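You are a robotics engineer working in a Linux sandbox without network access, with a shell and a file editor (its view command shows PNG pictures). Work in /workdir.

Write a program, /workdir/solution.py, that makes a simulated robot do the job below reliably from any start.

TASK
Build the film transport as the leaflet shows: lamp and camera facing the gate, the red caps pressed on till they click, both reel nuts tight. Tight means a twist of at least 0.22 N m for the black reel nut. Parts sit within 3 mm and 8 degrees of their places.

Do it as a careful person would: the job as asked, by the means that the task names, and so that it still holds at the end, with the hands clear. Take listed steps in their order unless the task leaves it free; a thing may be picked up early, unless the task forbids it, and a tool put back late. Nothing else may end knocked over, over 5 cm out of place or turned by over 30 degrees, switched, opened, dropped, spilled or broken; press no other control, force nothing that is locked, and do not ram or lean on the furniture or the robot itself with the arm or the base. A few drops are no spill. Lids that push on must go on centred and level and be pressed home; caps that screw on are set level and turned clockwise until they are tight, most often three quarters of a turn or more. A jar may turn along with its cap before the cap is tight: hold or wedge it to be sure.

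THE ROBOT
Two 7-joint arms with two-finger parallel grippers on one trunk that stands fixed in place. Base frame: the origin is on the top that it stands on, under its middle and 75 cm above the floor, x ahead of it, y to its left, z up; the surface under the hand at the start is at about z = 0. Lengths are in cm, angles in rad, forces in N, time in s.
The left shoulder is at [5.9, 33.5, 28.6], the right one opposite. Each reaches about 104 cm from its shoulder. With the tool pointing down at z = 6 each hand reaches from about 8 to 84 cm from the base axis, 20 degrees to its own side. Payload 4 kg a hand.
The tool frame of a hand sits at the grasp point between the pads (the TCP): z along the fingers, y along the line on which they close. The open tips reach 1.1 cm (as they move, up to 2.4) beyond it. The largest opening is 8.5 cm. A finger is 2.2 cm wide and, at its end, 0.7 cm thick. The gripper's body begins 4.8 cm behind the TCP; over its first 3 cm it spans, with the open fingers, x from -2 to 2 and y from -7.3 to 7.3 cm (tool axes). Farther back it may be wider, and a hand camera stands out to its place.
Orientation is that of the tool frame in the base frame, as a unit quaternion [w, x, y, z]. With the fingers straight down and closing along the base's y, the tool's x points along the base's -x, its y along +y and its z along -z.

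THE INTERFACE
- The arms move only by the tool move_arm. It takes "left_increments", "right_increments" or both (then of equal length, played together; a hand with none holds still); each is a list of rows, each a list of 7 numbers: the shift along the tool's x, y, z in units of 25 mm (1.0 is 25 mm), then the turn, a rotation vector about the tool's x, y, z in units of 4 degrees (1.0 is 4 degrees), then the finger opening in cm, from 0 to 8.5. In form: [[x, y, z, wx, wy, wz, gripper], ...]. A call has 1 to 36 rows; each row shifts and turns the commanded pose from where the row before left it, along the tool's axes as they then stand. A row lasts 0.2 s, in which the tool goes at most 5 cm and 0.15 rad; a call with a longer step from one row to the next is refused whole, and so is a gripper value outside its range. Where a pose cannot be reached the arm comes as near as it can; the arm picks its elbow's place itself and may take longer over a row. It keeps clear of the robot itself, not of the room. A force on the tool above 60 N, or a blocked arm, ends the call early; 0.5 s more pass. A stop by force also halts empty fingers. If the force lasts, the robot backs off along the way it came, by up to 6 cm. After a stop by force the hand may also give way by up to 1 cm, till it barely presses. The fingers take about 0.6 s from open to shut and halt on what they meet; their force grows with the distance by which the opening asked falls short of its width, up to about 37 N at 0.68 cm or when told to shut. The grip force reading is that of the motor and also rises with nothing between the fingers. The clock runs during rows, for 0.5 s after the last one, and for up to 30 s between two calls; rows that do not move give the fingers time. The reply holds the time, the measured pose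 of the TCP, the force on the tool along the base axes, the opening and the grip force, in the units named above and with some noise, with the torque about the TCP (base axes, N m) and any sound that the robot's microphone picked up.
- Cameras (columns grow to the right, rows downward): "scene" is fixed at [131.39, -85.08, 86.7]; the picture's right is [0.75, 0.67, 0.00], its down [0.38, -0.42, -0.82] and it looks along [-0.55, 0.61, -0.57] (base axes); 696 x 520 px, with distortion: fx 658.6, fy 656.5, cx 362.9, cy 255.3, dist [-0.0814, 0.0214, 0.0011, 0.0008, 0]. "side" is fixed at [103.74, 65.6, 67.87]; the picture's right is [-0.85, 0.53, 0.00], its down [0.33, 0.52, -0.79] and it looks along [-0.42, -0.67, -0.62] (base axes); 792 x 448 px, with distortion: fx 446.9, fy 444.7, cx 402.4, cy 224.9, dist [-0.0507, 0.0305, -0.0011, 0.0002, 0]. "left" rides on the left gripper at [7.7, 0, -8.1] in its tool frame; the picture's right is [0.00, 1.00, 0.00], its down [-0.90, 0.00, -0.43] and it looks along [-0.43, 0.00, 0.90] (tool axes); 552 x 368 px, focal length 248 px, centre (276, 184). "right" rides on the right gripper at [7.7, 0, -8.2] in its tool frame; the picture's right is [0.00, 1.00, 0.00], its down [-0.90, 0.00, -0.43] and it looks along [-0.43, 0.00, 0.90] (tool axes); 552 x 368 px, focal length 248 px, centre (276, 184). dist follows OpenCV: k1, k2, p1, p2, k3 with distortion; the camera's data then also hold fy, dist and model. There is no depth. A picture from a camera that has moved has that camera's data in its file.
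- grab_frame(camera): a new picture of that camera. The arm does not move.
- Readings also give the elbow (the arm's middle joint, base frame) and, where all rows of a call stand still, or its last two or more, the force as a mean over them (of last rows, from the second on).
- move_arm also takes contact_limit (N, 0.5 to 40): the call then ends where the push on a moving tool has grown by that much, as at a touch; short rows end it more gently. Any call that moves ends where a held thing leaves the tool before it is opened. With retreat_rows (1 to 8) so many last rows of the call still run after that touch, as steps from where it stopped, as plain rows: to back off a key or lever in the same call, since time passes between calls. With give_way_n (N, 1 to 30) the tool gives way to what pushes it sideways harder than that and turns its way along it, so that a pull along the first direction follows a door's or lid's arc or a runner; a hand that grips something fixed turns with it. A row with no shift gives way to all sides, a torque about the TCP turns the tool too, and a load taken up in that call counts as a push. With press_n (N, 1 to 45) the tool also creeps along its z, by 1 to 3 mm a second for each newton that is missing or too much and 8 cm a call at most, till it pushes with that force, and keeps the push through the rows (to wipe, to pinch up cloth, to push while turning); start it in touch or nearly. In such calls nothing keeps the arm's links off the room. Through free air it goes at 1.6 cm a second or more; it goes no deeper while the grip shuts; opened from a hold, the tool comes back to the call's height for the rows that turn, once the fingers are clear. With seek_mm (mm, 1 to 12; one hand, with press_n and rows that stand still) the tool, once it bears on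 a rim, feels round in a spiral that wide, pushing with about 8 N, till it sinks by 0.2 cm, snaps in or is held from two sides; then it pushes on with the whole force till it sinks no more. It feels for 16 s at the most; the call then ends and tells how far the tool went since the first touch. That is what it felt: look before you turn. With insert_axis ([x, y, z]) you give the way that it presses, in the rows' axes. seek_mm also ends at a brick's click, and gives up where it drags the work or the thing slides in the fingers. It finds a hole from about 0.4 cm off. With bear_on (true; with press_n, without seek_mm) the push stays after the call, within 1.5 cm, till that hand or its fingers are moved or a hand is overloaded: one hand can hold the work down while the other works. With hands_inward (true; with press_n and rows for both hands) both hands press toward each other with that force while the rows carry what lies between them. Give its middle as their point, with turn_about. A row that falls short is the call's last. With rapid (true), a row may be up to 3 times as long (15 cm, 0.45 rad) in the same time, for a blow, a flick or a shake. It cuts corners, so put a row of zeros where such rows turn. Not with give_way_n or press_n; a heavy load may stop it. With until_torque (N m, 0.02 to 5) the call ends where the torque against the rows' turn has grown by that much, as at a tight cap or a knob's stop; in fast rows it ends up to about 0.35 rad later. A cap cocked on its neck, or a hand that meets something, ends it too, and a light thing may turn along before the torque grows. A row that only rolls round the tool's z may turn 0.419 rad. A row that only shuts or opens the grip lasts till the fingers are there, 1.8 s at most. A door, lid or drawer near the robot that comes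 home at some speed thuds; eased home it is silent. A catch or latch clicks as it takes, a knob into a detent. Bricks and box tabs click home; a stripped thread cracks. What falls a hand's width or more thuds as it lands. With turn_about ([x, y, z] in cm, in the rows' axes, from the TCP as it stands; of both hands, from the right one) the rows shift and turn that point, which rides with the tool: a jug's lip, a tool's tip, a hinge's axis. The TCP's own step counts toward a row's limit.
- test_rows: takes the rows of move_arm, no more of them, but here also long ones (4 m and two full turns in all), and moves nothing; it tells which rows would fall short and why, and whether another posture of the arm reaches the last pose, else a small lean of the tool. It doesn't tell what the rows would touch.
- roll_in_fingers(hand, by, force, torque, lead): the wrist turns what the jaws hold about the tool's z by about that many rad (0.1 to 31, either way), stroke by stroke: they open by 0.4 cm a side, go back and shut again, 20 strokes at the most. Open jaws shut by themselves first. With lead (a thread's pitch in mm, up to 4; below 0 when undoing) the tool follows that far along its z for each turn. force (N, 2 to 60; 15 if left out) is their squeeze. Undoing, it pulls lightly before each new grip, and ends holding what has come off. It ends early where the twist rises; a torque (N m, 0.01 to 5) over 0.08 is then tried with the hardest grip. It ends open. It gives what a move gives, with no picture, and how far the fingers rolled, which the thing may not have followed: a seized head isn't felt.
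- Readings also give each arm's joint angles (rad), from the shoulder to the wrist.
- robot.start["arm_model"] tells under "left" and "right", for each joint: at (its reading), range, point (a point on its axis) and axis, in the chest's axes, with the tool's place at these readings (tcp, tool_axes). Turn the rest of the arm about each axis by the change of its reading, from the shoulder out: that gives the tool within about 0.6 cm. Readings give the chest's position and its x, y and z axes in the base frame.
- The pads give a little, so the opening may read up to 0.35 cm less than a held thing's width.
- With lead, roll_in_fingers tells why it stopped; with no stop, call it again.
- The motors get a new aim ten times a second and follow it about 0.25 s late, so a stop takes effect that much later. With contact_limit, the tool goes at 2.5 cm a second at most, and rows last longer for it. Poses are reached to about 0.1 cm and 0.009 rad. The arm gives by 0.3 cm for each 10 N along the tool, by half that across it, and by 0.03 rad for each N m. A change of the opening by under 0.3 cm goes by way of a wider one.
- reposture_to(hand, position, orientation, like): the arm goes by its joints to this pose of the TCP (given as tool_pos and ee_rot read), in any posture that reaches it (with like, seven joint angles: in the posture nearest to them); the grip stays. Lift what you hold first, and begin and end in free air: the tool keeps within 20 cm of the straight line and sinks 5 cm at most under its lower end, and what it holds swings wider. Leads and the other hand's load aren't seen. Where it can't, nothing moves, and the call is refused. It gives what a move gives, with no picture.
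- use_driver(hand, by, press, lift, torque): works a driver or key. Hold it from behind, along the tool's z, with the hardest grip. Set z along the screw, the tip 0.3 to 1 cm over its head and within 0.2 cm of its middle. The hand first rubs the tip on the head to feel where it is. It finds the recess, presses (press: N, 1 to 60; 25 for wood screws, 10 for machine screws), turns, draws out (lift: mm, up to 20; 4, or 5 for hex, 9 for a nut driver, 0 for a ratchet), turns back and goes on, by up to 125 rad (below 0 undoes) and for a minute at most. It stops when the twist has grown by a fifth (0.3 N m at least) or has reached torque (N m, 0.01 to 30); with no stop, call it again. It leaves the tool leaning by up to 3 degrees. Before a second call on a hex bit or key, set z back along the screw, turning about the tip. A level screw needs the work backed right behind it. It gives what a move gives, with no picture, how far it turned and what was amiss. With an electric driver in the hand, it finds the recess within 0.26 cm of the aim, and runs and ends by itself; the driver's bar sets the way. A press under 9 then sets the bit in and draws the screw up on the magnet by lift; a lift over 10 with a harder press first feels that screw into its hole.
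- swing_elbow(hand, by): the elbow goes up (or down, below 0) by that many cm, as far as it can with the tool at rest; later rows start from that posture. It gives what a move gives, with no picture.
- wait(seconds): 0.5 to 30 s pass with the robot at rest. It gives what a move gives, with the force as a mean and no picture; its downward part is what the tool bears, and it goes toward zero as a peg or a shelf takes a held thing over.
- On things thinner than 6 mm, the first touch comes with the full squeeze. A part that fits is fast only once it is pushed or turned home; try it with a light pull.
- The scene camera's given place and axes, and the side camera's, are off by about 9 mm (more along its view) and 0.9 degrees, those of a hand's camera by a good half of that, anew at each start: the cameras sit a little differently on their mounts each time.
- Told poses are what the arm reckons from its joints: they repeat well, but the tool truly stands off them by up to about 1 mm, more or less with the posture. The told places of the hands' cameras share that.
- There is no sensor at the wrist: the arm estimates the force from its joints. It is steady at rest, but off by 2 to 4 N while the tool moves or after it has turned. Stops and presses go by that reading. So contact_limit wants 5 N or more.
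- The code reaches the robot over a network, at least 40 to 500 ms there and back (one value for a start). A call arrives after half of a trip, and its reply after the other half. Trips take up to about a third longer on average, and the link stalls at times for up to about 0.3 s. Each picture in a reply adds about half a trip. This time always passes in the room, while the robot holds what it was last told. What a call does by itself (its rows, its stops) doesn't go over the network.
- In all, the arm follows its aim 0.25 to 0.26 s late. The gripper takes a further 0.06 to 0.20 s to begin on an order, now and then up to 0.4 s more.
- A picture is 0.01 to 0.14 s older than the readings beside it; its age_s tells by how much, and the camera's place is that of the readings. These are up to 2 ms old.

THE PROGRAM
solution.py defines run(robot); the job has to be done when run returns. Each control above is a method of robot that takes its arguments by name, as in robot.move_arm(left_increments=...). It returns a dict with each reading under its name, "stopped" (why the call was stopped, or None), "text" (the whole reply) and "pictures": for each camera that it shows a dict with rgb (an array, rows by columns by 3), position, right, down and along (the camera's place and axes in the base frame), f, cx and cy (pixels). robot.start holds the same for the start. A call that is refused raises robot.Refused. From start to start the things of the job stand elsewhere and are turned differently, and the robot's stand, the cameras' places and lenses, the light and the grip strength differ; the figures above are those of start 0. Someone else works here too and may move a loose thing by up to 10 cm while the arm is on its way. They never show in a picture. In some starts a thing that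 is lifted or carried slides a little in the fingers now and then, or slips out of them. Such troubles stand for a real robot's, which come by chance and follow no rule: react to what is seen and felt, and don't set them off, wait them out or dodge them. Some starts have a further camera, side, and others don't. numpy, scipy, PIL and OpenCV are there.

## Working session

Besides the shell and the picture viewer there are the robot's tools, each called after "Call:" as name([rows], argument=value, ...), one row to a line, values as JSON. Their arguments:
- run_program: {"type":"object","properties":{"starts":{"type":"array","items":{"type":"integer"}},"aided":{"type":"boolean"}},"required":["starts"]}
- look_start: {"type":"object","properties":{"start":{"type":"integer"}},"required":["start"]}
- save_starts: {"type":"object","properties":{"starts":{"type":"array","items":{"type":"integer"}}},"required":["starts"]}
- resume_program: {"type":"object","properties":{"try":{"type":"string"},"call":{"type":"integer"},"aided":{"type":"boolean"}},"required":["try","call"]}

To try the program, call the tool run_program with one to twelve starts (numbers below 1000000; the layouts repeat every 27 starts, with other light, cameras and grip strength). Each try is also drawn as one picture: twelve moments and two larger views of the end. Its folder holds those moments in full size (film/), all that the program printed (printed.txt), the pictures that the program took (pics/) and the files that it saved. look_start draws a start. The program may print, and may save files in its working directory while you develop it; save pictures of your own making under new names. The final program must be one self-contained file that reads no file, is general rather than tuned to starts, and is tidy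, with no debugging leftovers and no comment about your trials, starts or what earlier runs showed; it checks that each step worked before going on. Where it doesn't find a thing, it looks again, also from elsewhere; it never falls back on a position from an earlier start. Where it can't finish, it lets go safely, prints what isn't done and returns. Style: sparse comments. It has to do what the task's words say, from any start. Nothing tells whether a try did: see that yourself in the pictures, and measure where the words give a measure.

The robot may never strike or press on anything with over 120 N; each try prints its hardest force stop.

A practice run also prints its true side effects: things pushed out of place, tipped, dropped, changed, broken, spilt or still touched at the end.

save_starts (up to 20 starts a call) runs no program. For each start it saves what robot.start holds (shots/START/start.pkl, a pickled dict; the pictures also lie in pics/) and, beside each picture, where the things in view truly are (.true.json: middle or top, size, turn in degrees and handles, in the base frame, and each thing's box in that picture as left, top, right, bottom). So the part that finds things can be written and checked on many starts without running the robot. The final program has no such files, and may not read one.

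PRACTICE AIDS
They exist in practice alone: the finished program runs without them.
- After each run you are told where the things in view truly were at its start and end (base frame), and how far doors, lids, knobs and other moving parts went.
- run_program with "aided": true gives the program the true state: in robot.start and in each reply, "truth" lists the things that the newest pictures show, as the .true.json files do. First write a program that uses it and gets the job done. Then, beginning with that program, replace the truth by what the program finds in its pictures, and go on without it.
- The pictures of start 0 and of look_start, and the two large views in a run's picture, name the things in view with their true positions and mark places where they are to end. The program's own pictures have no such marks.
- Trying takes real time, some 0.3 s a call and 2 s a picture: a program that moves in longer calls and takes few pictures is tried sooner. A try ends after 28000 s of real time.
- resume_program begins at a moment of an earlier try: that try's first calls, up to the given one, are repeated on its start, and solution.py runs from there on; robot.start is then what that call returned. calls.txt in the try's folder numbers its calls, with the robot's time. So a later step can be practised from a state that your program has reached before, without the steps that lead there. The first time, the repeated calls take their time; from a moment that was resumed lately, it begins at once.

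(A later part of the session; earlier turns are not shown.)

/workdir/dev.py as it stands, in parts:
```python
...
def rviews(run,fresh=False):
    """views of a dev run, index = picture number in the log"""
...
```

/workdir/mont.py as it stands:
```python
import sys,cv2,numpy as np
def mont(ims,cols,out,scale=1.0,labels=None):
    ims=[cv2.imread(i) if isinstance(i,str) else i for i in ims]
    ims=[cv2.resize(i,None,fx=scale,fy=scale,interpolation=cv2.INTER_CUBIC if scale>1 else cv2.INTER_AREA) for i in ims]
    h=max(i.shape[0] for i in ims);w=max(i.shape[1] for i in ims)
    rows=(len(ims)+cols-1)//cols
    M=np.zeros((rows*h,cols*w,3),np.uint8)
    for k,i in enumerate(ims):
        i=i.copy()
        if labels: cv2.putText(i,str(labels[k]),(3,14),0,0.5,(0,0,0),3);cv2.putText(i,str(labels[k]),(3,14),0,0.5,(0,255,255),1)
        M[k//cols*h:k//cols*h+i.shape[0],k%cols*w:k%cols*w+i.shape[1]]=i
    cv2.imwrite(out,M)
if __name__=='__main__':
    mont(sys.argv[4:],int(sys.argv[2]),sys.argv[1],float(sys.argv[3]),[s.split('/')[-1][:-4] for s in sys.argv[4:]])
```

View /workdir/v/a.png

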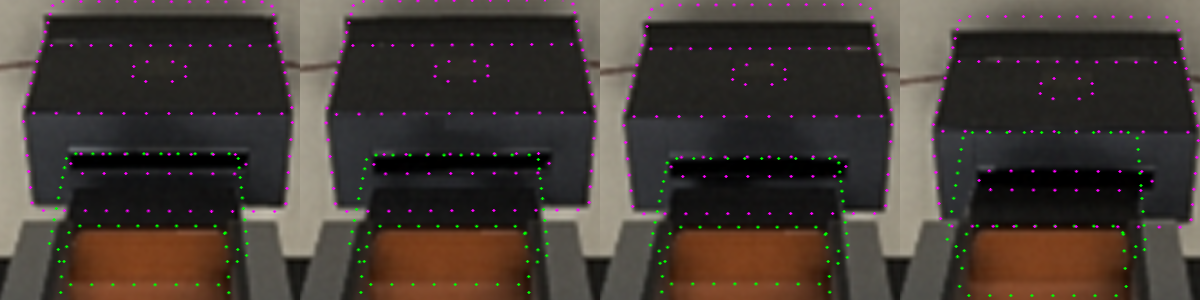

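```bash
cd /workdir && sed -n 33,56p runs/025_start403/out.txt | cut -c1-220; ls runs/025_start403/pics | sed -n 60,80p; ls runs/025_start403/dbg | head -60 | tr '\n' ' '; cat dev.py; sed -n 1,277p src/g_job.py
```

```text
[142|5m|p27] ===== pressure plate
[157|6m|p30] found pressure plate [73.49 29.15 2.05] 0 0.78
[164|6m|p31] pick left pressure plate [73.48 29.15 2.05] cost 2.2 lean [7.5 7.5] err 0
[171|6m|p31] gripped 2.39 2.38
[176|6m|p32] in hand [ 0.26 -0.62 -0.67 0.29] [([ 0.03, 0. , -0. , -0. , 0.11, 0. ]), ([ 0.3 , -0. , -0.06, -0. , 14.11, -0.02])]
[176|6m|p32] held err 14
[176|6m|p32] deck [ 0.21 -0.06 -0.22] 284 0.86
[179|6m|p32] lowered 2.55 [ 0.02 -0.02] [0. 0.] [0. 0.]
[179|6m|p33] touch [-0.11 -0.1 ]
[182|6m|p33] lowered 2.53 [0.08 0.05] [0.06 0.02] [0. 0.]
[182|6m|p34] touch [-0.08 -0.16]
[185|6m|p34] lowered 2.54 [0.13 0. ] [0.15 0.03] [0. 0.]
[185|6m|p35] touch [-0.07 -0.1 ]
[188|6m|p35] lowered 2.53 [0.4 0.11] [0.2 0.08] [0.17 0. ]
[188|6m|p36] touch [-0.96 -0.27]
[193|7m|p36] lowered 0.2 [-0.76 -0.06] [-0.42 -0.01] [-0.17 0. ]
[196|7m|p37] deck [-0.03 -0.01 -0.05] 287 0.92
[196|7m|p37] fitted? 0.03 0.16 0.0
[198|7m|p38] deck [0.04 0.04 0.05] 291 0.89
[198|7m|p38] fitted? 0.03 0.06 0.0
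[202|7m|p39] deck [ 0. -0.02 0.05] 287 0.87
[202|7m|p39] fitted? 0.01 0.03 0.0
[202|7m|p39] SETBACK the pressure plate is not where it belongs
[204|7m|p39] ===== pressure plate
079_right.png
086_right.json
086_right.png
089_left.json
089_left.png
092_left.json
092_left.png
094_left.json
094_left.png
099_left.json
099_left.png
106_left.json
106_left.png
109_left.json
109_left.png
113_left.json
113_left.png
116_left.json
116_left.png
119_left.json
119_left.png
026_in.pkl 026_in.png 027_fi.pkl 027_fi.png 032_in.pkl 032_in.png 033_to.pkl 033_to.png 034_to.pkl 034_to.png 035_to.pkl 035_to.png 036_to.pkl 036_to.png 037_fi.pkl 037_fi.png 038_fi.pkl 038_fi.png 039_fi.pkl 039_fi.png 044_in.pkl 044_in.png 049_in.pkl 049_in.png 050_fi.pkl 050_fi.png 052_in.pkl 052_in.png 053_fi.pkl 053_fi.png 055_in.pkl 055_in.png 056_fi.pkl 056_fi.png 061_in.pkl 061_in.png 066_in.pkl 066_in.png 071_in.pkl 071_in.png 072_fi.pkl 072_fi.png 074_in.pkl 074_in.png 075_fi.pkl 075_fi.png 080_in.pkl 080_in.png 085_in.pkl 085_in.png 086_fi.pkl 086_fi.png 091_in.pkl 091_in.png 096_in.pkl 096_in.png 097_fi.pkl 097_fi.png 099_in.pkl 099_in.png import glob,pickle,time,sys,os
for f in sorted(glob.glob('/workdir/src/*.py')): exec(compile(open(f).read(),f,'exec'))
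from mont import mont
DEBUG=0
def trace(level,*a,part=None,evidence=None,**k):
    if part: part.evidence=evidence
    if level<=DEBUG: print(*a)
np.set_printoptions(precision=3,suppress=True,linewidth=200)
def toolpose(r,h):
    q=r[h+'_ee_rot']; return pose(r[h+'_tool_pos'],Rotation.from_quat([*q[1:],q[0]]).as_matrix())
def load(run):
    D=pickle.load(open(f'/workdir/runs/{run}/data.pkl','rb')); out={}
    for h in('right','left'):
        cam=Camera(inverse(toolpose(D['start'],h))@told_pose(D['start']['pictures'][h]))
        V=[]
        for hh,t,p,r in D['pics']:
            if hh==h: v=View(p,cam,r[h+'_grip_width']); v.tag=t; v.truth=r.get('truth'); V.append(v)
        deck=cam.calibrate([v for v in V if v.tag=='cal'])
        for v in V: v.place()
        out[h]=(cam,deck,V)
    return D,out
def dots(im,uv,c=(255,0,255),r=14):
    for q in uv:
        if np.abs(q).max()<1e4: cv2.circle(im,(int(q[0]*16),int(q[1]*16)),r,c,-1,cv2.LINE_AA,4)
KN={'film gate':GATE,'pressure plate':PLATE,'scanner camera':CAMERA,'lamp house':LAMP,'brass spacer':SPACER,'white guide roller':WHITE_ROLLER,'green cleaning roller':GREEN_ROLLER,'film sprocket':SPROCKET,'reel platter':PLATTER,'blue film core':BLUE_CORE,'yellow film core':YELLOW_CORE,'black reel nut':NUT}
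OFF={CAMERA:1.75,LAMP:.3}
def tpose(t):
    k=KN[t['name']]; R=rot(Z*rad(t['yaw']+180*(k is CAMERA))); return pose(np.array(t['centre'])-R@Y*OFF.get(k,0),R)
RUNS=['006_start%d'%s for s in(0,1,7,15,25,26)]
def crop(v,c,px=40,n=240):
    uv=v.project(c); s=px/v.scale(c); M=np.array([[s,0,n/2-s*uv[0]],[0,s,n/2-s*uv[1]]])
    return cv2.warpAffine(v.rgb[...,::-1],M,(n,n),flags=cv2.INTER_CUBIC),lambda p:v.project(p)*s+M[:,2]
def overlay(v,k,T,n=240):
    im,f=crop(v,T[:3,3],n/2.6/k.shape.size,n); p,vis=k.shape.outline(moved(inverse(T),v.eye)); dots(im,f(moved(T,p[vis]))); return im
def compare(parts,truth,verbose=True):
    out=[]
    for t in truth:
        k=KN[t['name']]; c=np.array(t['centre'])
        cand=[(np.linalg.norm(moved(p.pose,Y*OFF.get(k,0))-c),i,p) for i,p in enumerate(parts) if p.kind is k]
        if not cand: out.append(f"MISSING {k.name} {c}"); continue
        d,_,p=min(cand); tilt=np.degrees(angle(p.pose[:3,2],Z))
        if k.round and k.half_turn is not None: tilt=min(tilt,180-tilt)
        dy=0
        if not k.round and t['tilt']<3: dy=np.degrees(min(np.linalg.norm(difference(p.pose@S,tpose(t))[3:]) for S in k.likenesses))
        q=p.evidence.quality if hasattr(p,'evidence') else 1
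        if d>.25 or abs(tilt-t['tilt'])>4 or dy>3 or q<.48 or verbose: out.append(f"{k.name} {c} d={d:.2f} tilt {tilt:.0f}/{t['tilt']} dyaw {dy:.0f} q={q:.2f} rest={p.resting} nv={len(p.views)}")
    return out
def pviews(run,pat='.'):
    import re; V=[]
    for p in pickle.load(open(f'/workdir/runs/{run}/pics.pkl','rb')):
        if not re.search(pat,p['tag']): continue
        cam=Camera(p['mount']); cam.correction=p['corr']; cam.gains=p['gains']; T=p['told']
        v=View(dict(rgb=p['rgb'],f=p['focal'],cx=p['middle'][0]+.5,cy=p['middle'][1]+.5,right=T[:3,0],down=T[:3,1],along=T[:3,2],position=T[:3,3]),cam,p['opening']); v.tag=p['tag']; v.deck=p['deck']; v.held=p.get('held'); V.append(v)
    return V
import json
def rpic(f):
    p=json.load(open(f[:-4]+'.json')); p['rgb']=cv2.imread(f)[...,::-1].copy(); return p
def rviews(run,fresh=False):
    """views of a dev run, index = picture number in the log"""
    d=glob.glob(f'/workdir/runs/{run}')[0]; W=pickle.load(open(d+'/widths.pkl','rb')); F=[f for f in sorted(glob.glob(d+'/pics/*.png'),key=lambda f:int(os.path.basename(f).split('_')[0])) if not os.path.basename(f).startswith('000')]
    cams={};decks={}
    for h in('left','right'):
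        m,c,g,decks[h]=pickle.load(open(d+f'/cam_{h}.pkl','rb')); cams[h]=Camera(m)
        if not fresh: cams[h].correction,cams[h].gains=c,g
    class L:
        n=len(W)
        def __getitem__(s,i):
            p=rpic(F[i-1])
            if len(W[i-1])>2: p.update(W[i-1][2])
            v=View(p,cams[W[i-1][0]],W[i-1][1]); v.hand=W[i-1][0]; v.extra=W[i-1][3:] ; return v
    return L(),cams,decks
# ---------------------------------------------------------------- the job

DECK_VIEWS = (((54, 12, 15), 10), ((56, 2, 17), 70), ((58, 2, 20), 0), ((56, 2, 17), -80))
TABLE_VIEWS = ((63, 6, 20), (61, 22, 20), (61, 38, 20), (50, 23, 20), (50, 38, 20), (37, 33, 23), (37, 41, 23))
FAR_DECK = pose((57, 0, 0))  # serves only to give the leaflet a wide berth until the deck has been seen
SLOT_TRIES = [0 * Z] * 2 + [x * X + y * Y for y in (0, 0.13, -0.13) for x in (0, 0.17, -0.17)]
NUT_TORQUES = (0.34, 0.34, 0.34, 0.3, 0.26)
ATTEMPTS = 16
TROUBLES = (Setback, ValueError, IndexError)  # the last two arise where a picture leaves nothing to reckon with


class Job:
    def __init__(self, robot):
        self.arms = [Arm(robot, "left", 1), Arm(robot, "right", -1)]
        self.bench = Bench(FAR_DECK)
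        self.goal = self.arm.aim
        self.load = self.held = self.load_width = None
        self.setbacks = []

    # ---- getting about

    def raised(self, T):
        points = [fingers(4.0).skin, HAND_BODY.skin] + ([moved(self.held, self.load.shape.skin)] if self.load else [])
        return shifted(T, max(TRAVEL_HEIGHT - moved(T, np.concatenate(points))[:, 2].min(), 0) * Z)

    def park(self):
        if np.linalg.norm(self.arm.aim - self.arm.home) > 1:
            self.travel(self.arm.home)

    def use(self, arm):
        if arm is not self.arm:
            self.park()
        self.arm = arm

    def reaches(self, arm, T):
        self.use(arm)
        return arm.reaches(T)

    def travel(self, goal):
        """Takes the working hand straight up, then over the parts and round the leaflet to above the goal."""
        arm, start, end = self.arm, self.raised(self.arm.aim), self.raised(goal)
        self.goal = goal
        if start[2, 3] > arm.aim[2, 3] + 0.3 and arm.go(start, step=2):
            raise Setback(f"the {arm.name} arm stopped: {arm.stopped}")
        if not self.load:
            arm.opening = OPEN
        ahead = [shifted(T, max(self.bench.deck[0, 3] - 1 - T[0, 3], 0) * X) for T in (start, end)]
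        ahead = [T if np.isfinite(arm.strain(T)) else arm.over(T[:3, 3], arm.roll(T)) for T in ahead]
        for corners in ([start, end], [start, *ahead, end]):
            route = [start] + [self.raised(T) for a, b in zip(corners, corners[1:]) for T in arm.line(a, b, 4, 0.12)]
            gaps = [leaflet_gap(self.bench, arm, T) for T in route]
            if min(gaps) >= min(3, gaps[0], gaps[-1]):
                break
        arm.follow(route)

    def lower(self, T, beyond=0.0, free=0.0):
        """Goes down to a pose, gently once it is lower than `free` above it. Returns how far short it ends."""
        arm = self.arm
        if free:
            arm.go(shifted(T, free * Z), step=1.5)
        elif arm.aim[2, 3] > T[2, 3] + 1:
            arm.go(shifted(T, (arm.aim[2, 3] - T[2, 3] - 0.6) * Z))
        if not arm.stopped:
            arm.go(shifted(T, -beyond * Z), step=0.3 if beyond else 0.5, contact_limit=7)
        return arm.tool[2, 3] - T[2, 3]

    # ---- looking

    def view_from(self, T):
        while leaflet_gap(self.bench, self.arm, T) < 2 and T[2, 3] < 32:
            T = shifted(T, X / 2 + Z)
        self.travel(T)
        return self.arm.look()

    def survey_side(self, offset=(0, 0, 0)):
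        spots = np.add(TABLE_VIEWS, offset) * (1, self.arm.side, 1)
        return [self.view_from(hand_pose(spot, 0, -Y * rad(22))) for spot in spots]

    def calibrate(self):
        arm = self.arm
        for offset in ((0, 0, 0), (-3, 0, 4), (1, -4, 2)):
            spots = [(np.add(at, offset) * (1, arm.side, 1), rad(yaw) * arm.side) for at, yaw in DECK_VIEWS]
            views = [self.view_from(arm.over(at, yaw - arm.bearing(pose(at)))) for at, yaw in spots]
            deck = arm.camera.calibrate(views)
            if deck is not None:
                trace(1, "calibrated", arm.name, deck[:2, 3], arm.camera.correction[:3, 3], camera=arm, deck=deck)
                self.bench = Bench(deck)
                return views
        raise Setback("the deck is not to be seen")

    def get_bearings(self):
        views = []
        for arm in self.arms:
            arm.unwind()
        for arm in self.arms:
            self.use(arm)
            views += self.calibrate() + self.survey_side()
        self.bench.search(views)

    def views_round(self, point, height):
        point = np.clip(point, (38, -50, height), (74, 46, height))
        self.use(min(self.arms, key=lambda arm: arm.strain(arm.over(point)) - arm.side * point[1] / 30
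                     - 0.5 * (arm is self.arm)))
        bearing, rolls = self.arm.bearing(pose(point)), np.array([1.6, 0, -1.6])
        if self.arm.roll(self.arm.aim) < 0:
            rolls = -rolls
        spots = [point + rot(Z * (bearing + roll)) @ X * abs(roll) for roll in rolls]
        return [self.view_from(self.arm.over(spot, roll)) for spot, roll in zip(spots, rolls)]

    def view_along(self, part):
        """A view of either end of a lying part."""
        poses = []
        for end, aside in itertools.product((-1, 1), rad((-55, 0, 55))):
            way = unit(end * part.pose[:3, 2] * (1, 1, 0))
            yaw = np.arctan2(way[1], way[0]) + aside
            poses.append(hand_pose(part.position * (1, 1, 0) + 16 * way - 7.7 * rot(Z * yaw) @ X + 13 * Z, yaw))
        arm, T = min(itertools.product(self.arms, poses), key=lambda option: option[0].strain(option[1])
                     + (option[0] is not self.arm) + 9 * (leaflet_gap(self.bench, *option) < 2))
        self.use(arm)
        return self.view_from(arm.over(T[:3, 3], np.clip(arm.roll(T), -2.8, 2.8)))

    def look_again(self):
        """Looks for the parts that are in doubt: close to where they were, then from higher up."""
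        bench = self.bench
        while bench.gone:
            part = bench.gone.pop()
            for height in (13, 22):
                if bench.missing(part.kind):
                    views, known = self.views_round(part.position, height), list(bench.parts)
                    bench.search(views, part, *bench.gone)
                    for found in set(bench.parts) - set(known):
                        found.studied = np.linalg.norm(found.position - part.position) < 6
                        found.confirmed = np.linalg.norm(found.position - part.position) < 0.5

    def look_for(self, kind):
        """Makes sure that a loose part of a kind is known: looks at what may be one, then all over the table."""
        bench = self.bench
        self.look_again()
        for arm in sorted(self.arms, key=lambda arm: arm is not self.arm):
            if not bench.loose(kind):
                bench.gone += filter(None, [bench.pop_suspect(kind) for _ in range(3)][::-1])
                self.look_again()
            if not bench.loose(kind):
                self.use(arm)
                views = self.survey_side(np.random.uniform((-4, -4, -3), (4, 11, 4)))
                bench.search(views + [self.view_from(arm.over(bench.deck[:3, 3] + 20 * Z))])
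        if not bench.loose(kind):
            bench.least_quality[kind] = max(bench.least_quality[kind] - 0.02, 0.3)
            raise Setback(f"no {kind.name} is to be seen")

    def choose(self, place):
        """A loose part for a place, seen well enough to be gripped."""
        for _ in range(4):
            self.look_for(place.kind)
            part = max(self.bench.loose(place.kind), key=lambda part: part.position[1] * place.pose[1, 3])
            if part.studied or (part.resting and part.tilt < 0.1 and len(part.views) > 1):
                if part.kind is CAP:
                    tell_ends(part, part.views if abs(part.pose[2, 2]) > 0.8 else [self.view_along(part)])
                return part
            self.bench.forget(part)
        raise Setback(f"the {place.kind.name} cannot be made out")

    def look_at_deck(self, *extra):
        view = self.arm.look()
        if self.load:
            self.follow_load(view)
            extra = [Body(self.load.shape, view.tool @ self.held)]
        self.bench.follow_deck(view, *extra)
        return view

    def follow_load(self, view):
        """Measures how the load sits in the fingers, where it may have slid and tipped."""
        shape, guess, axes = self.load.shape, view.tool @ self.held, view.tool[:3, :3]
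        firm = springs((0.15, 0.06, 0.04), (0.004, 0.01, 0.02), axes)
        slack = springs((0.5, 0.06, 0.4), (0.004, 0.15, 0.02), axes)
        fits = [fit_shape([view], shape, guess, firm, (), (0.25, 0.15, 0.1))]
        qualities = [Evidence([view], shape, fits[0]).quality]
        pivot = view.tool @ pose(1.6 * Z)
        tipped = pivot @ pose(rotation=rot(np.outer(rad(np.arange(-30, 31, 6)), Y))) @ inverse(pivot) @ guess
        slides = np.array([axes[:, 0] * x - Z * z for x in covering(0.9, 0.15) for z in np.arange(0, 1.3, 0.2)])
        starts, ranking = best_shifts([view], shape, tipped, slides)
        for start in starts[ranking[:3]]:
            T = fit_shape([view], shape, guess, slack, (), (0.2, 0.15, 0.1), start)
            slid = view.apart(T[:3, 3], fits[0][:3, 3]) > 0.15 or angle(T[:3, 2], fits[0][:3, 2]) > rad(7)
            fits.append(T)
            qualities.append(Evidence([view], shape, T).quality - (0.1 if slid else 1))
        trace(1, "in hand", np.round(qualities, 2), [difference(inverse(view.tool) @ T, self.held) * (1, 1, 1, 57, 57, 57) for T in (fits[0], fits[1 + np.argmax(qualities[1:])])], view=view, shape=shape, T=fits[np.argmax(qualities)], guess=guess)
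        if max(qualities) > 0.2:
            seen, errors = inverse(view.tool) @ fits[np.argmax(qualities)], view.camera.close_errors
            if np.argmax(qualities) == 0:
                errors.append((seen - self.held)[:3, 3])
            self.held = shifted(seen, -np.median(errors or [0], 0))
        trace(1, "held", held=(self.load, view.tool @ self.held, view.tool))

    # ---- handling

    def pick(self, transfer):
        """Takes a part. Returns False if a last look shows that the plan no longer holds."""
        self.use(transfer.arm)
        arm, bench, part, planned = self.arm, self.bench, transfer.part, transfer.part.position
        self.travel(part.pose @ transfer.likeness @ transfer.grasp)
        bench.follow(arm.look(), planned)
        T = part.pose @ transfer.likeness @ transfer.grasp
        trace(1, "pick", arm.name, part.kind.name, part.position, "cost", round(transfer.cost, 1), "lean", np.degrees([angle(U[:3, 2], -Z) for U in (T, transfer.goal @ transfer.grasp)]), check=part)
        if bench.gone or np.linalg.norm(part.position - planned) > 0.3:
            return False
        arm.opening = transfer.openings[0]
        if self.lower(T) > 0.3:
            bench.forget(part)
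            raise Setback(f"the fingers met something over the {part.kind.name}")
        arm.grip(0)
        trace(1, "gripped", arm.width, transfer.width)
        if abs(arm.width - transfer.width) > 0.2:
            bench.forget(part)
            arm.grip(transfer.openings[0])
            raise Setback(f"the fingers did not get the {part.kind.name}")
        bench.parts.remove(part)
        self.load, self.held = part, inverse(transfer.grasp)
        self.held[[0, 2], 3] = moved(inverse(arm.tool), part.position)[[0, 2]]
        self.load_width = arm.width
        return True

    def still_holds(self):
        """Whether the load is still between the pads; it may fall out, or ride up behind them."""
        return abs(self.arm.width - self.load_width) < 0.2

    def carry(self, goal):
        self.travel(goal @ inverse(self.held))
        if not self.still_holds():
            raise Setback(f"the {self.load.kind.name} has slipped")

    def release(self, opening):
        """Lets go of the load; until it is seen again, it counts as in doubt."""
        part, self.load = self.load, None
        part.pose = self.arm.tool @ self.held
        self.bench.gone.append(part)
        self.arm.grip(opening)

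    def set_down(self, goal, opening):
        self.carry(goal)
        self.follow_load(self.arm.look())
        self.lower(goal @ inverse(self.held), 0.6)
        self.release(opening)

    def nudge(self, part, variety):
        """Pushes a part that cannot be gripped where it lies away from what hems it in."""
        plan = plan_nudge(self.arms, self.bench, part, variety)
        self.bench.forget(part)
        if not plan:
            raise Setback(f"the {part.kind.name} cannot be gripped where it lies")
        arm, start, shift = plan
        trace(1, "nudge", part.kind.name, start[:3, 3], shift)
        self.use(arm)
        self.travel(start)
        arm.grip(0)
        if self.lower(start) > 0.3 or arm.go(shifted(start, shift), step=0.4, contact_limit=8):
            raise Setback(f"the fingers met something beside the {part.kind.name}")
        arm.go(shifted(arm.aim, -0.5 * unit(shift)))
        part.pose = shifted(part.pose, shift)

    def seat(self, place, T):
        """Lowers the load into its place, feeling for the opening if it snags. Tells whether it went home."""
        arm, play = self.arm, min(place.snag / 2, 0.7)
        short = self.lower(shifted(T, np.median(arm.misses, 0)), 0.5, place.entry + 0.9)
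        trace(1, "lowered", round(short, 2), arm.tool[:2, 3] - T[:2, 3], np.median(arm.misses, 0)[:2])
        for _ in range(4):
            if short > play and self.still_holds():
                arm.feel_down(10)
                short, before = arm.tool[2, 3] - T[2, 3], short
                trace(1, "felt", arm.tool[:3, 3] - T[:3, 3])
                if short > before - 0.2:
                    break
        if short <= play:
            arm.misses.append(np.clip((arm.tool - T)[:3, 3] * (1, 1, 0), -0.25, 0.25))
        return short <= play
```

```bash
cd /workdir && python3 - <<'E'
from dev import *
V,_,_=rviews('025_start403')
a=cv2.imread('runs/025_start403/dbg/032_in.png'); print(a.shape)
ims=[cv2.resize(V[i].rgb[60:340,136:416,::-1],None,fx=1.6,fy=1.6,interpolation=cv2.INTER_CUBIC) for i in (32,33,36)]
a=cv2.resize(a,(448,448))
cv2.imwrite('v/a.png',np.hstack([a]+ims))
E
grep -n "PLATE\|GATE" src/b_model.py; grep -n "def best_shifts" -A28 src/*.py; grep -n "class Evidence" -A48 src/*.py; grep -n "def fit_shape" -A16 src/*.py;  grep -n "def edge_matches" -A26 src/*.py
```

```text
(200, 200, 3)
76:GATE = Kind("film gate", 1,
80:PLATE = Kind("pressure plate", 1, Shape(box(1.19, 0.58, (0.7, 2.05), "orange"), box(1.56, 0.12, (-2.05, 0.7))),
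105:KINDS = (CAMERA, LAMP, BLUE_CORE, YELLOW_CORE, GREEN_ROLLER, PLATE, CAP, SPACER, GATE, PLATTER, NUT, RACK, WHITE_ROLLER,
131:PLACES = [in_pocket(GATE, "gate", 2.3, 90),
132:          in_pocket(PLATE, "gate", 4.1, 90, 2.55),
src/d_parts.py:71:def best_shifts(views, shape, poses, shifts):
src/d_parts.py-72-    """Slides each pose by each shift over the pictures' edges; gives each pose at its best, and their ranking."""
src/d_parts.py-73-    scores = np.zeros((len(poses), len(shifts)))
src/d_parts.py-74-    centre = poses[:, :3, 3].mean(0)
src/d_parts.py-75-    for view in views:
src/d_parts.py-76-        field = blur(edge_field(view)[..., :2], 0.14 * view.scale(centre))
src/d_parts.py-77-        slides = np.float32(view.project(centre + shifts) - view.project(centre))[:, None]
src/d_parts.py-78-        points, shown = shape.outline((inverse(poses) @ np.r_[view.eye, 1])[:, :3])
src/d_parts.py-79-        uv, normals = view.across(moved(poses, points), turned(poses, shape.tangents))
src/d_parts.py-80-        colour, spots = shape.patches[0]
src/d_parts.py-81-        tinted, spots = tint(view.colours(), colour), view.project(moved(poses, spots[::len(spots) // 40 + 1]))
src/d_parts.py-82-        for i, keep in enumerate(shown):
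src/d_parts.py-83-            scores[i] += 3 * sample(tinted, np.float32(spots[i]) + slides).mean(1)
src/d_parts.py-84-            nx, ny = normals[i, keep].T
src/d_parts.py-85-            found = sample(field, np.float32(uv[i, keep]) + slides).reshape(len(shifts), -1)
src/d_parts.py-86-            scores[i] += found @ np.c_[nx * nx - ny * ny, 2 * nx * ny].ravel() / np.sqrt(keep.sum())
src/d_parts.py-87-    return shifted(poses, shifts[scores.argmax(1)]), np.argsort(-scores.max(1))
src/d_parts.py-88-
src/d_parts.py-89-
src/d_parts.py-90-def share_shown(view, kind, point, blockers):
src/d_parts.py-91-    return view.shows(point + np.array([X, Y, -X, -Y, Z / 2, 0 * Z]) * kind.shape.size * 0.8, blockers).mean()
src/d_parts.py-92-
src/d_parts.py-93-
src/d_parts.py-94-def rest_turns(kind):
src/d_parts.py-95-    return [rot(rad(np.r_[rest, 0.0])) for rest in kind.rests]
src/d_parts.py-96-
src/d_parts.py-97-
src/d_parts.py-98-def standing(kind, xy, rotation, level):
src/d_parts.py-99-    return pose((*xy, level - (kind.shape.skin @ rotation[2]).min()), rotation)
src/d_parts.py:47:class Evidence:
src/d_parts.py-48-    """What pictures say of a shape at a pose. `quality` runs from 0 to 1; `weight` tells rival poses apart."""
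src/d_parts.py-49-
src/d_parts.py-50-    def __init__(self, views, shape, T, bodies=()):
src/d_parts.py-51-        shown, borne, tints = np.zeros(6), np.zeros(6), [[0]]
src/d_parts.py-52-        for view in views:
src/d_parts.py-53-            blockers, scale = in_the_way(bodies, view, shape, T), view.scale(T[:3, 3])
src/d_parts.py-54-            points, g, offsets, weights = edge_matches(view, shape, T, max(2.5, 0.2 * scale), blockers)
src/d_parts.py-55-            offsets = offsets - g @ robust_step(g, offsets, weights, 1, np.eye(3) / 0.05 ** 2, np.zeros(3))
src/d_parts.py-56-            outward = g * np.sign(np.sum(g * (points - T[:3, 3]), 1))[:, None] @ views[0].pose[:3, :3]
src/d_parts.py-57-            sector = np.round(np.arctan2(outward[:, 1], outward[:, 0]) / rad(60)).astype(int) % 6
src/d_parts.py-58-            shown += np.bincount(sector, None, 6)
src/d_parts.py-59-            borne += np.bincount(sector, np.sqrt(weights) * np.exp(-(offsets / (0.6 + 0.05 * scale)) ** 2), 6)
src/d_parts.py-60-            for colour, spots in shape.patches:
src/d_parts.py-61-                spots = moved(T, spots[~shape.hides(spots, moved(inverse(T), view.eye))])
src/d_parts.py-62-                tints.append(tint(view.colours(spots[view.shows(spots, blockers)]), colour))
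src/d_parts.py-63-        self.colour = np.concatenate(tints).mean()
src/d_parts.py-64-        self.quality = np.exp(np.log((borne + 0.1) / (shown + 1)).mean()) * min(1, 0.2 + 2 * self.colour)
src/d_parts.py-65-        if shape.patches[0][0] in HUES:
src/d_parts.py-66-            self.quality += 0.2 * self.colour
src/d_parts.py-67-        self.present = self.quality > 0.28 or (self.colour > 0.6 and shape.patches[0][0] in STRIKING)
src/d_parts.py-68-        self.weight = borne.sum() - shown.sum() * (0.65 - 0.45 * self.colour)
src/d_parts.py-69-
src/d_parts.py-70-
src/d_parts.py-71-def best_shifts(views, shape, poses, shifts):
src/d_parts.py-72-    """Slides each pose by each shift over the pictures' edges; gives each pose at its best, and their ranking."""
src/d_parts.py-73-    scores = np.zeros((len(poses), len(shifts)))
src/d_parts.py-74-    centre = poses[:, :3, 3].mean(0)
src/d_parts.py-75-    for view in views:
src/d_parts.py-76-        field = blur(edge_field(view)[..., :2], 0.14 * view.scale(centre))
src/d_parts.py-77-        slides = np.float32(view.project(centre + shifts) - view.project(centre))[:, None]
src/d_parts.py-78-        points, shown = shape.outline((inverse(poses) @ np.r_[view.eye, 1])[:, :3])
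src/d_parts.py-79-        uv, normals = view.across(moved(poses, points), turned(poses, shape.tangents))
src/d_parts.py-80-        colour, spots = shape.patches[0]
src/d_parts.py-81-        tinted, spots = tint(view.colours(), colour), view.project(moved(poses, spots[::len(spots) // 40 + 1]))
src/d_parts.py-82-        for i, keep in enumerate(shown):
src/d_parts.py-83-            scores[i] += 3 * sample(tinted, np.float32(spots[i]) + slides).mean(1)
src/d_parts.py-84-            nx, ny = normals[i, keep].T
src/d_parts.py-85-            found = sample(field, np.float32(uv[i, keep]) + slides).reshape(len(shifts), -1)
src/d_parts.py-86-            scores[i] += found @ np.c_[nx * nx - ny * ny, 2 * nx * ny].ravel() / np.sqrt(keep.sum())
src/d_parts.py-87-    return shifted(poses, shifts[scores.argmax(1)]), np.argsort(-scores.max(1))
src/d_parts.py-88-
src/d_parts.py-89-
src/d_parts.py-90-def share_shown(view, kind, point, blockers):
src/d_parts.py-91-    return view.shows(point + np.array([X, Y, -X, -Y, Z / 2, 0 * Z]) * kind.shape.size * 0.8, blockers).mean()
src/d_parts.py-92-
src/d_parts.py-93-
src/d_parts.py-94-def rest_turns(kind):
src/d_parts.py-95-    return [rot(rad(np.r_[rest, 0.0])) for rest in kind.rests]
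src/d_parts.py:35:def fit_shape(views, shape, guess, stiffness, bodies=(), reaches=(0.4, 0.3, 0.2, 0.15), start=None):
src/d_parts.py-36-    """The pose near the guess at which the shape's edges lie on those of the pictures."""
src/d_parts.py-37-    T = guess if start is None else start
src/d_parts.py-38-    blockers = [in_the_way(bodies, view, shape, guess) for view in views]
src/d_parts.py-39-    for reach in reaches:
src/d_parts.py-40-        found = [edge_matches(view, shape, T, max(2, reach * view.scale(T[:3, 3])), hiding)
src/d_parts.py-41-                 for view, hiding in zip(views, blockers)]
src/d_parts.py-42-        points, pulls, offsets, weights = (np.concatenate(a) for a in zip(*found))
src/d_parts.py-43-        T = aligned(T, points, pulls, offsets, 0.15 * weights, 0.3 + 3 * reach, stiffness, guess)
src/d_parts.py-44-    return T
src/d_parts.py-45-
src/d_parts.py-46-
src/d_parts.py-47-class Evidence:
src/d_parts.py-48-    """What pictures say of a shape at a pose. `quality` runs from 0 to 1; `weight` tells rival poses apart."""
src/d_parts.py-49-
src/d_parts.py-50-    def __init__(self, views, shape, T, bodies=()):
src/d_parts.py-51-        shown, borne, tints = np.zeros(6), np.zeros(6), [[0]]
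src/d_parts.py:22:def edge_matches(view, shape, T, reach, blockers):
src/d_parts.py-23-    """The shape's edge points that a view shows, how their shift tells in it, their offsets and weights."""
src/d_parts.py-24-    points, shown = shape.outline(moved(inverse(T), view.eye))
src/d_parts.py-25-    points = moved(T, points)
src/d_parts.py-26-    shown[shown] = view.shows(points[shown], blockers)
src/d_parts.py-27-    uv, normals = view.across(points[shown], turned(T, shape.tangents[shown]))
src/d_parts.py-28-    return (points[shown], view.pull(points[shown], normals), *nearest_peaks(view.edge_strength, uv, normals, reach))
src/d_parts.py-29-
src/d_parts.py-30-
src/d_parts.py-31-def in_the_way(bodies, view, shape, T):
src/d_parts.py-32-    return [body for body in bodies if body.between(view.eye, T[:3, 3], shape.size)]
src/d_parts.py-33-
src/d_parts.py-34-
src/d_parts.py-35-def fit_shape(views, shape, guess, stiffness, bodies=(), reaches=(0.4, 0.3, 0.2, 0.15), start=None):
src/d_parts.py-36-    """The pose near the guess at which the shape's edges lie on those of the pictures."""
src/d_parts.py-37-    T = guess if start is None else start
src/d_parts.py-38-    blockers = [in_the_way(bodies, view, shape, guess) for view in views]
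src/d_parts.py-39-    for reach in reaches:
src/d_parts.py-40-        found = [edge_matches(view, shape, T, max(2, reach * view.scale(T[:3, 3])), hiding)
src/d_parts.py-41-                 for view, hiding in zip(views, blockers)]
src/d_parts.py-42-        points, pulls, offsets, weights = (np.concatenate(a) for a in zip(*found))
src/d_parts.py-43-        T = aligned(T, points, pulls, offsets, 0.15 * weights, 0.3 + 3 * reach, stiffness, guess)
src/d_parts.py-44-    return T
src/d_parts.py-45-
src/d_parts.py-46-
src/d_parts.py-47-class Evidence:
src/d_parts.py-48-    """What pictures say of a shape at a pose. `quality` runs from 0 to 1; `weight` tells rival poses apart."""
```

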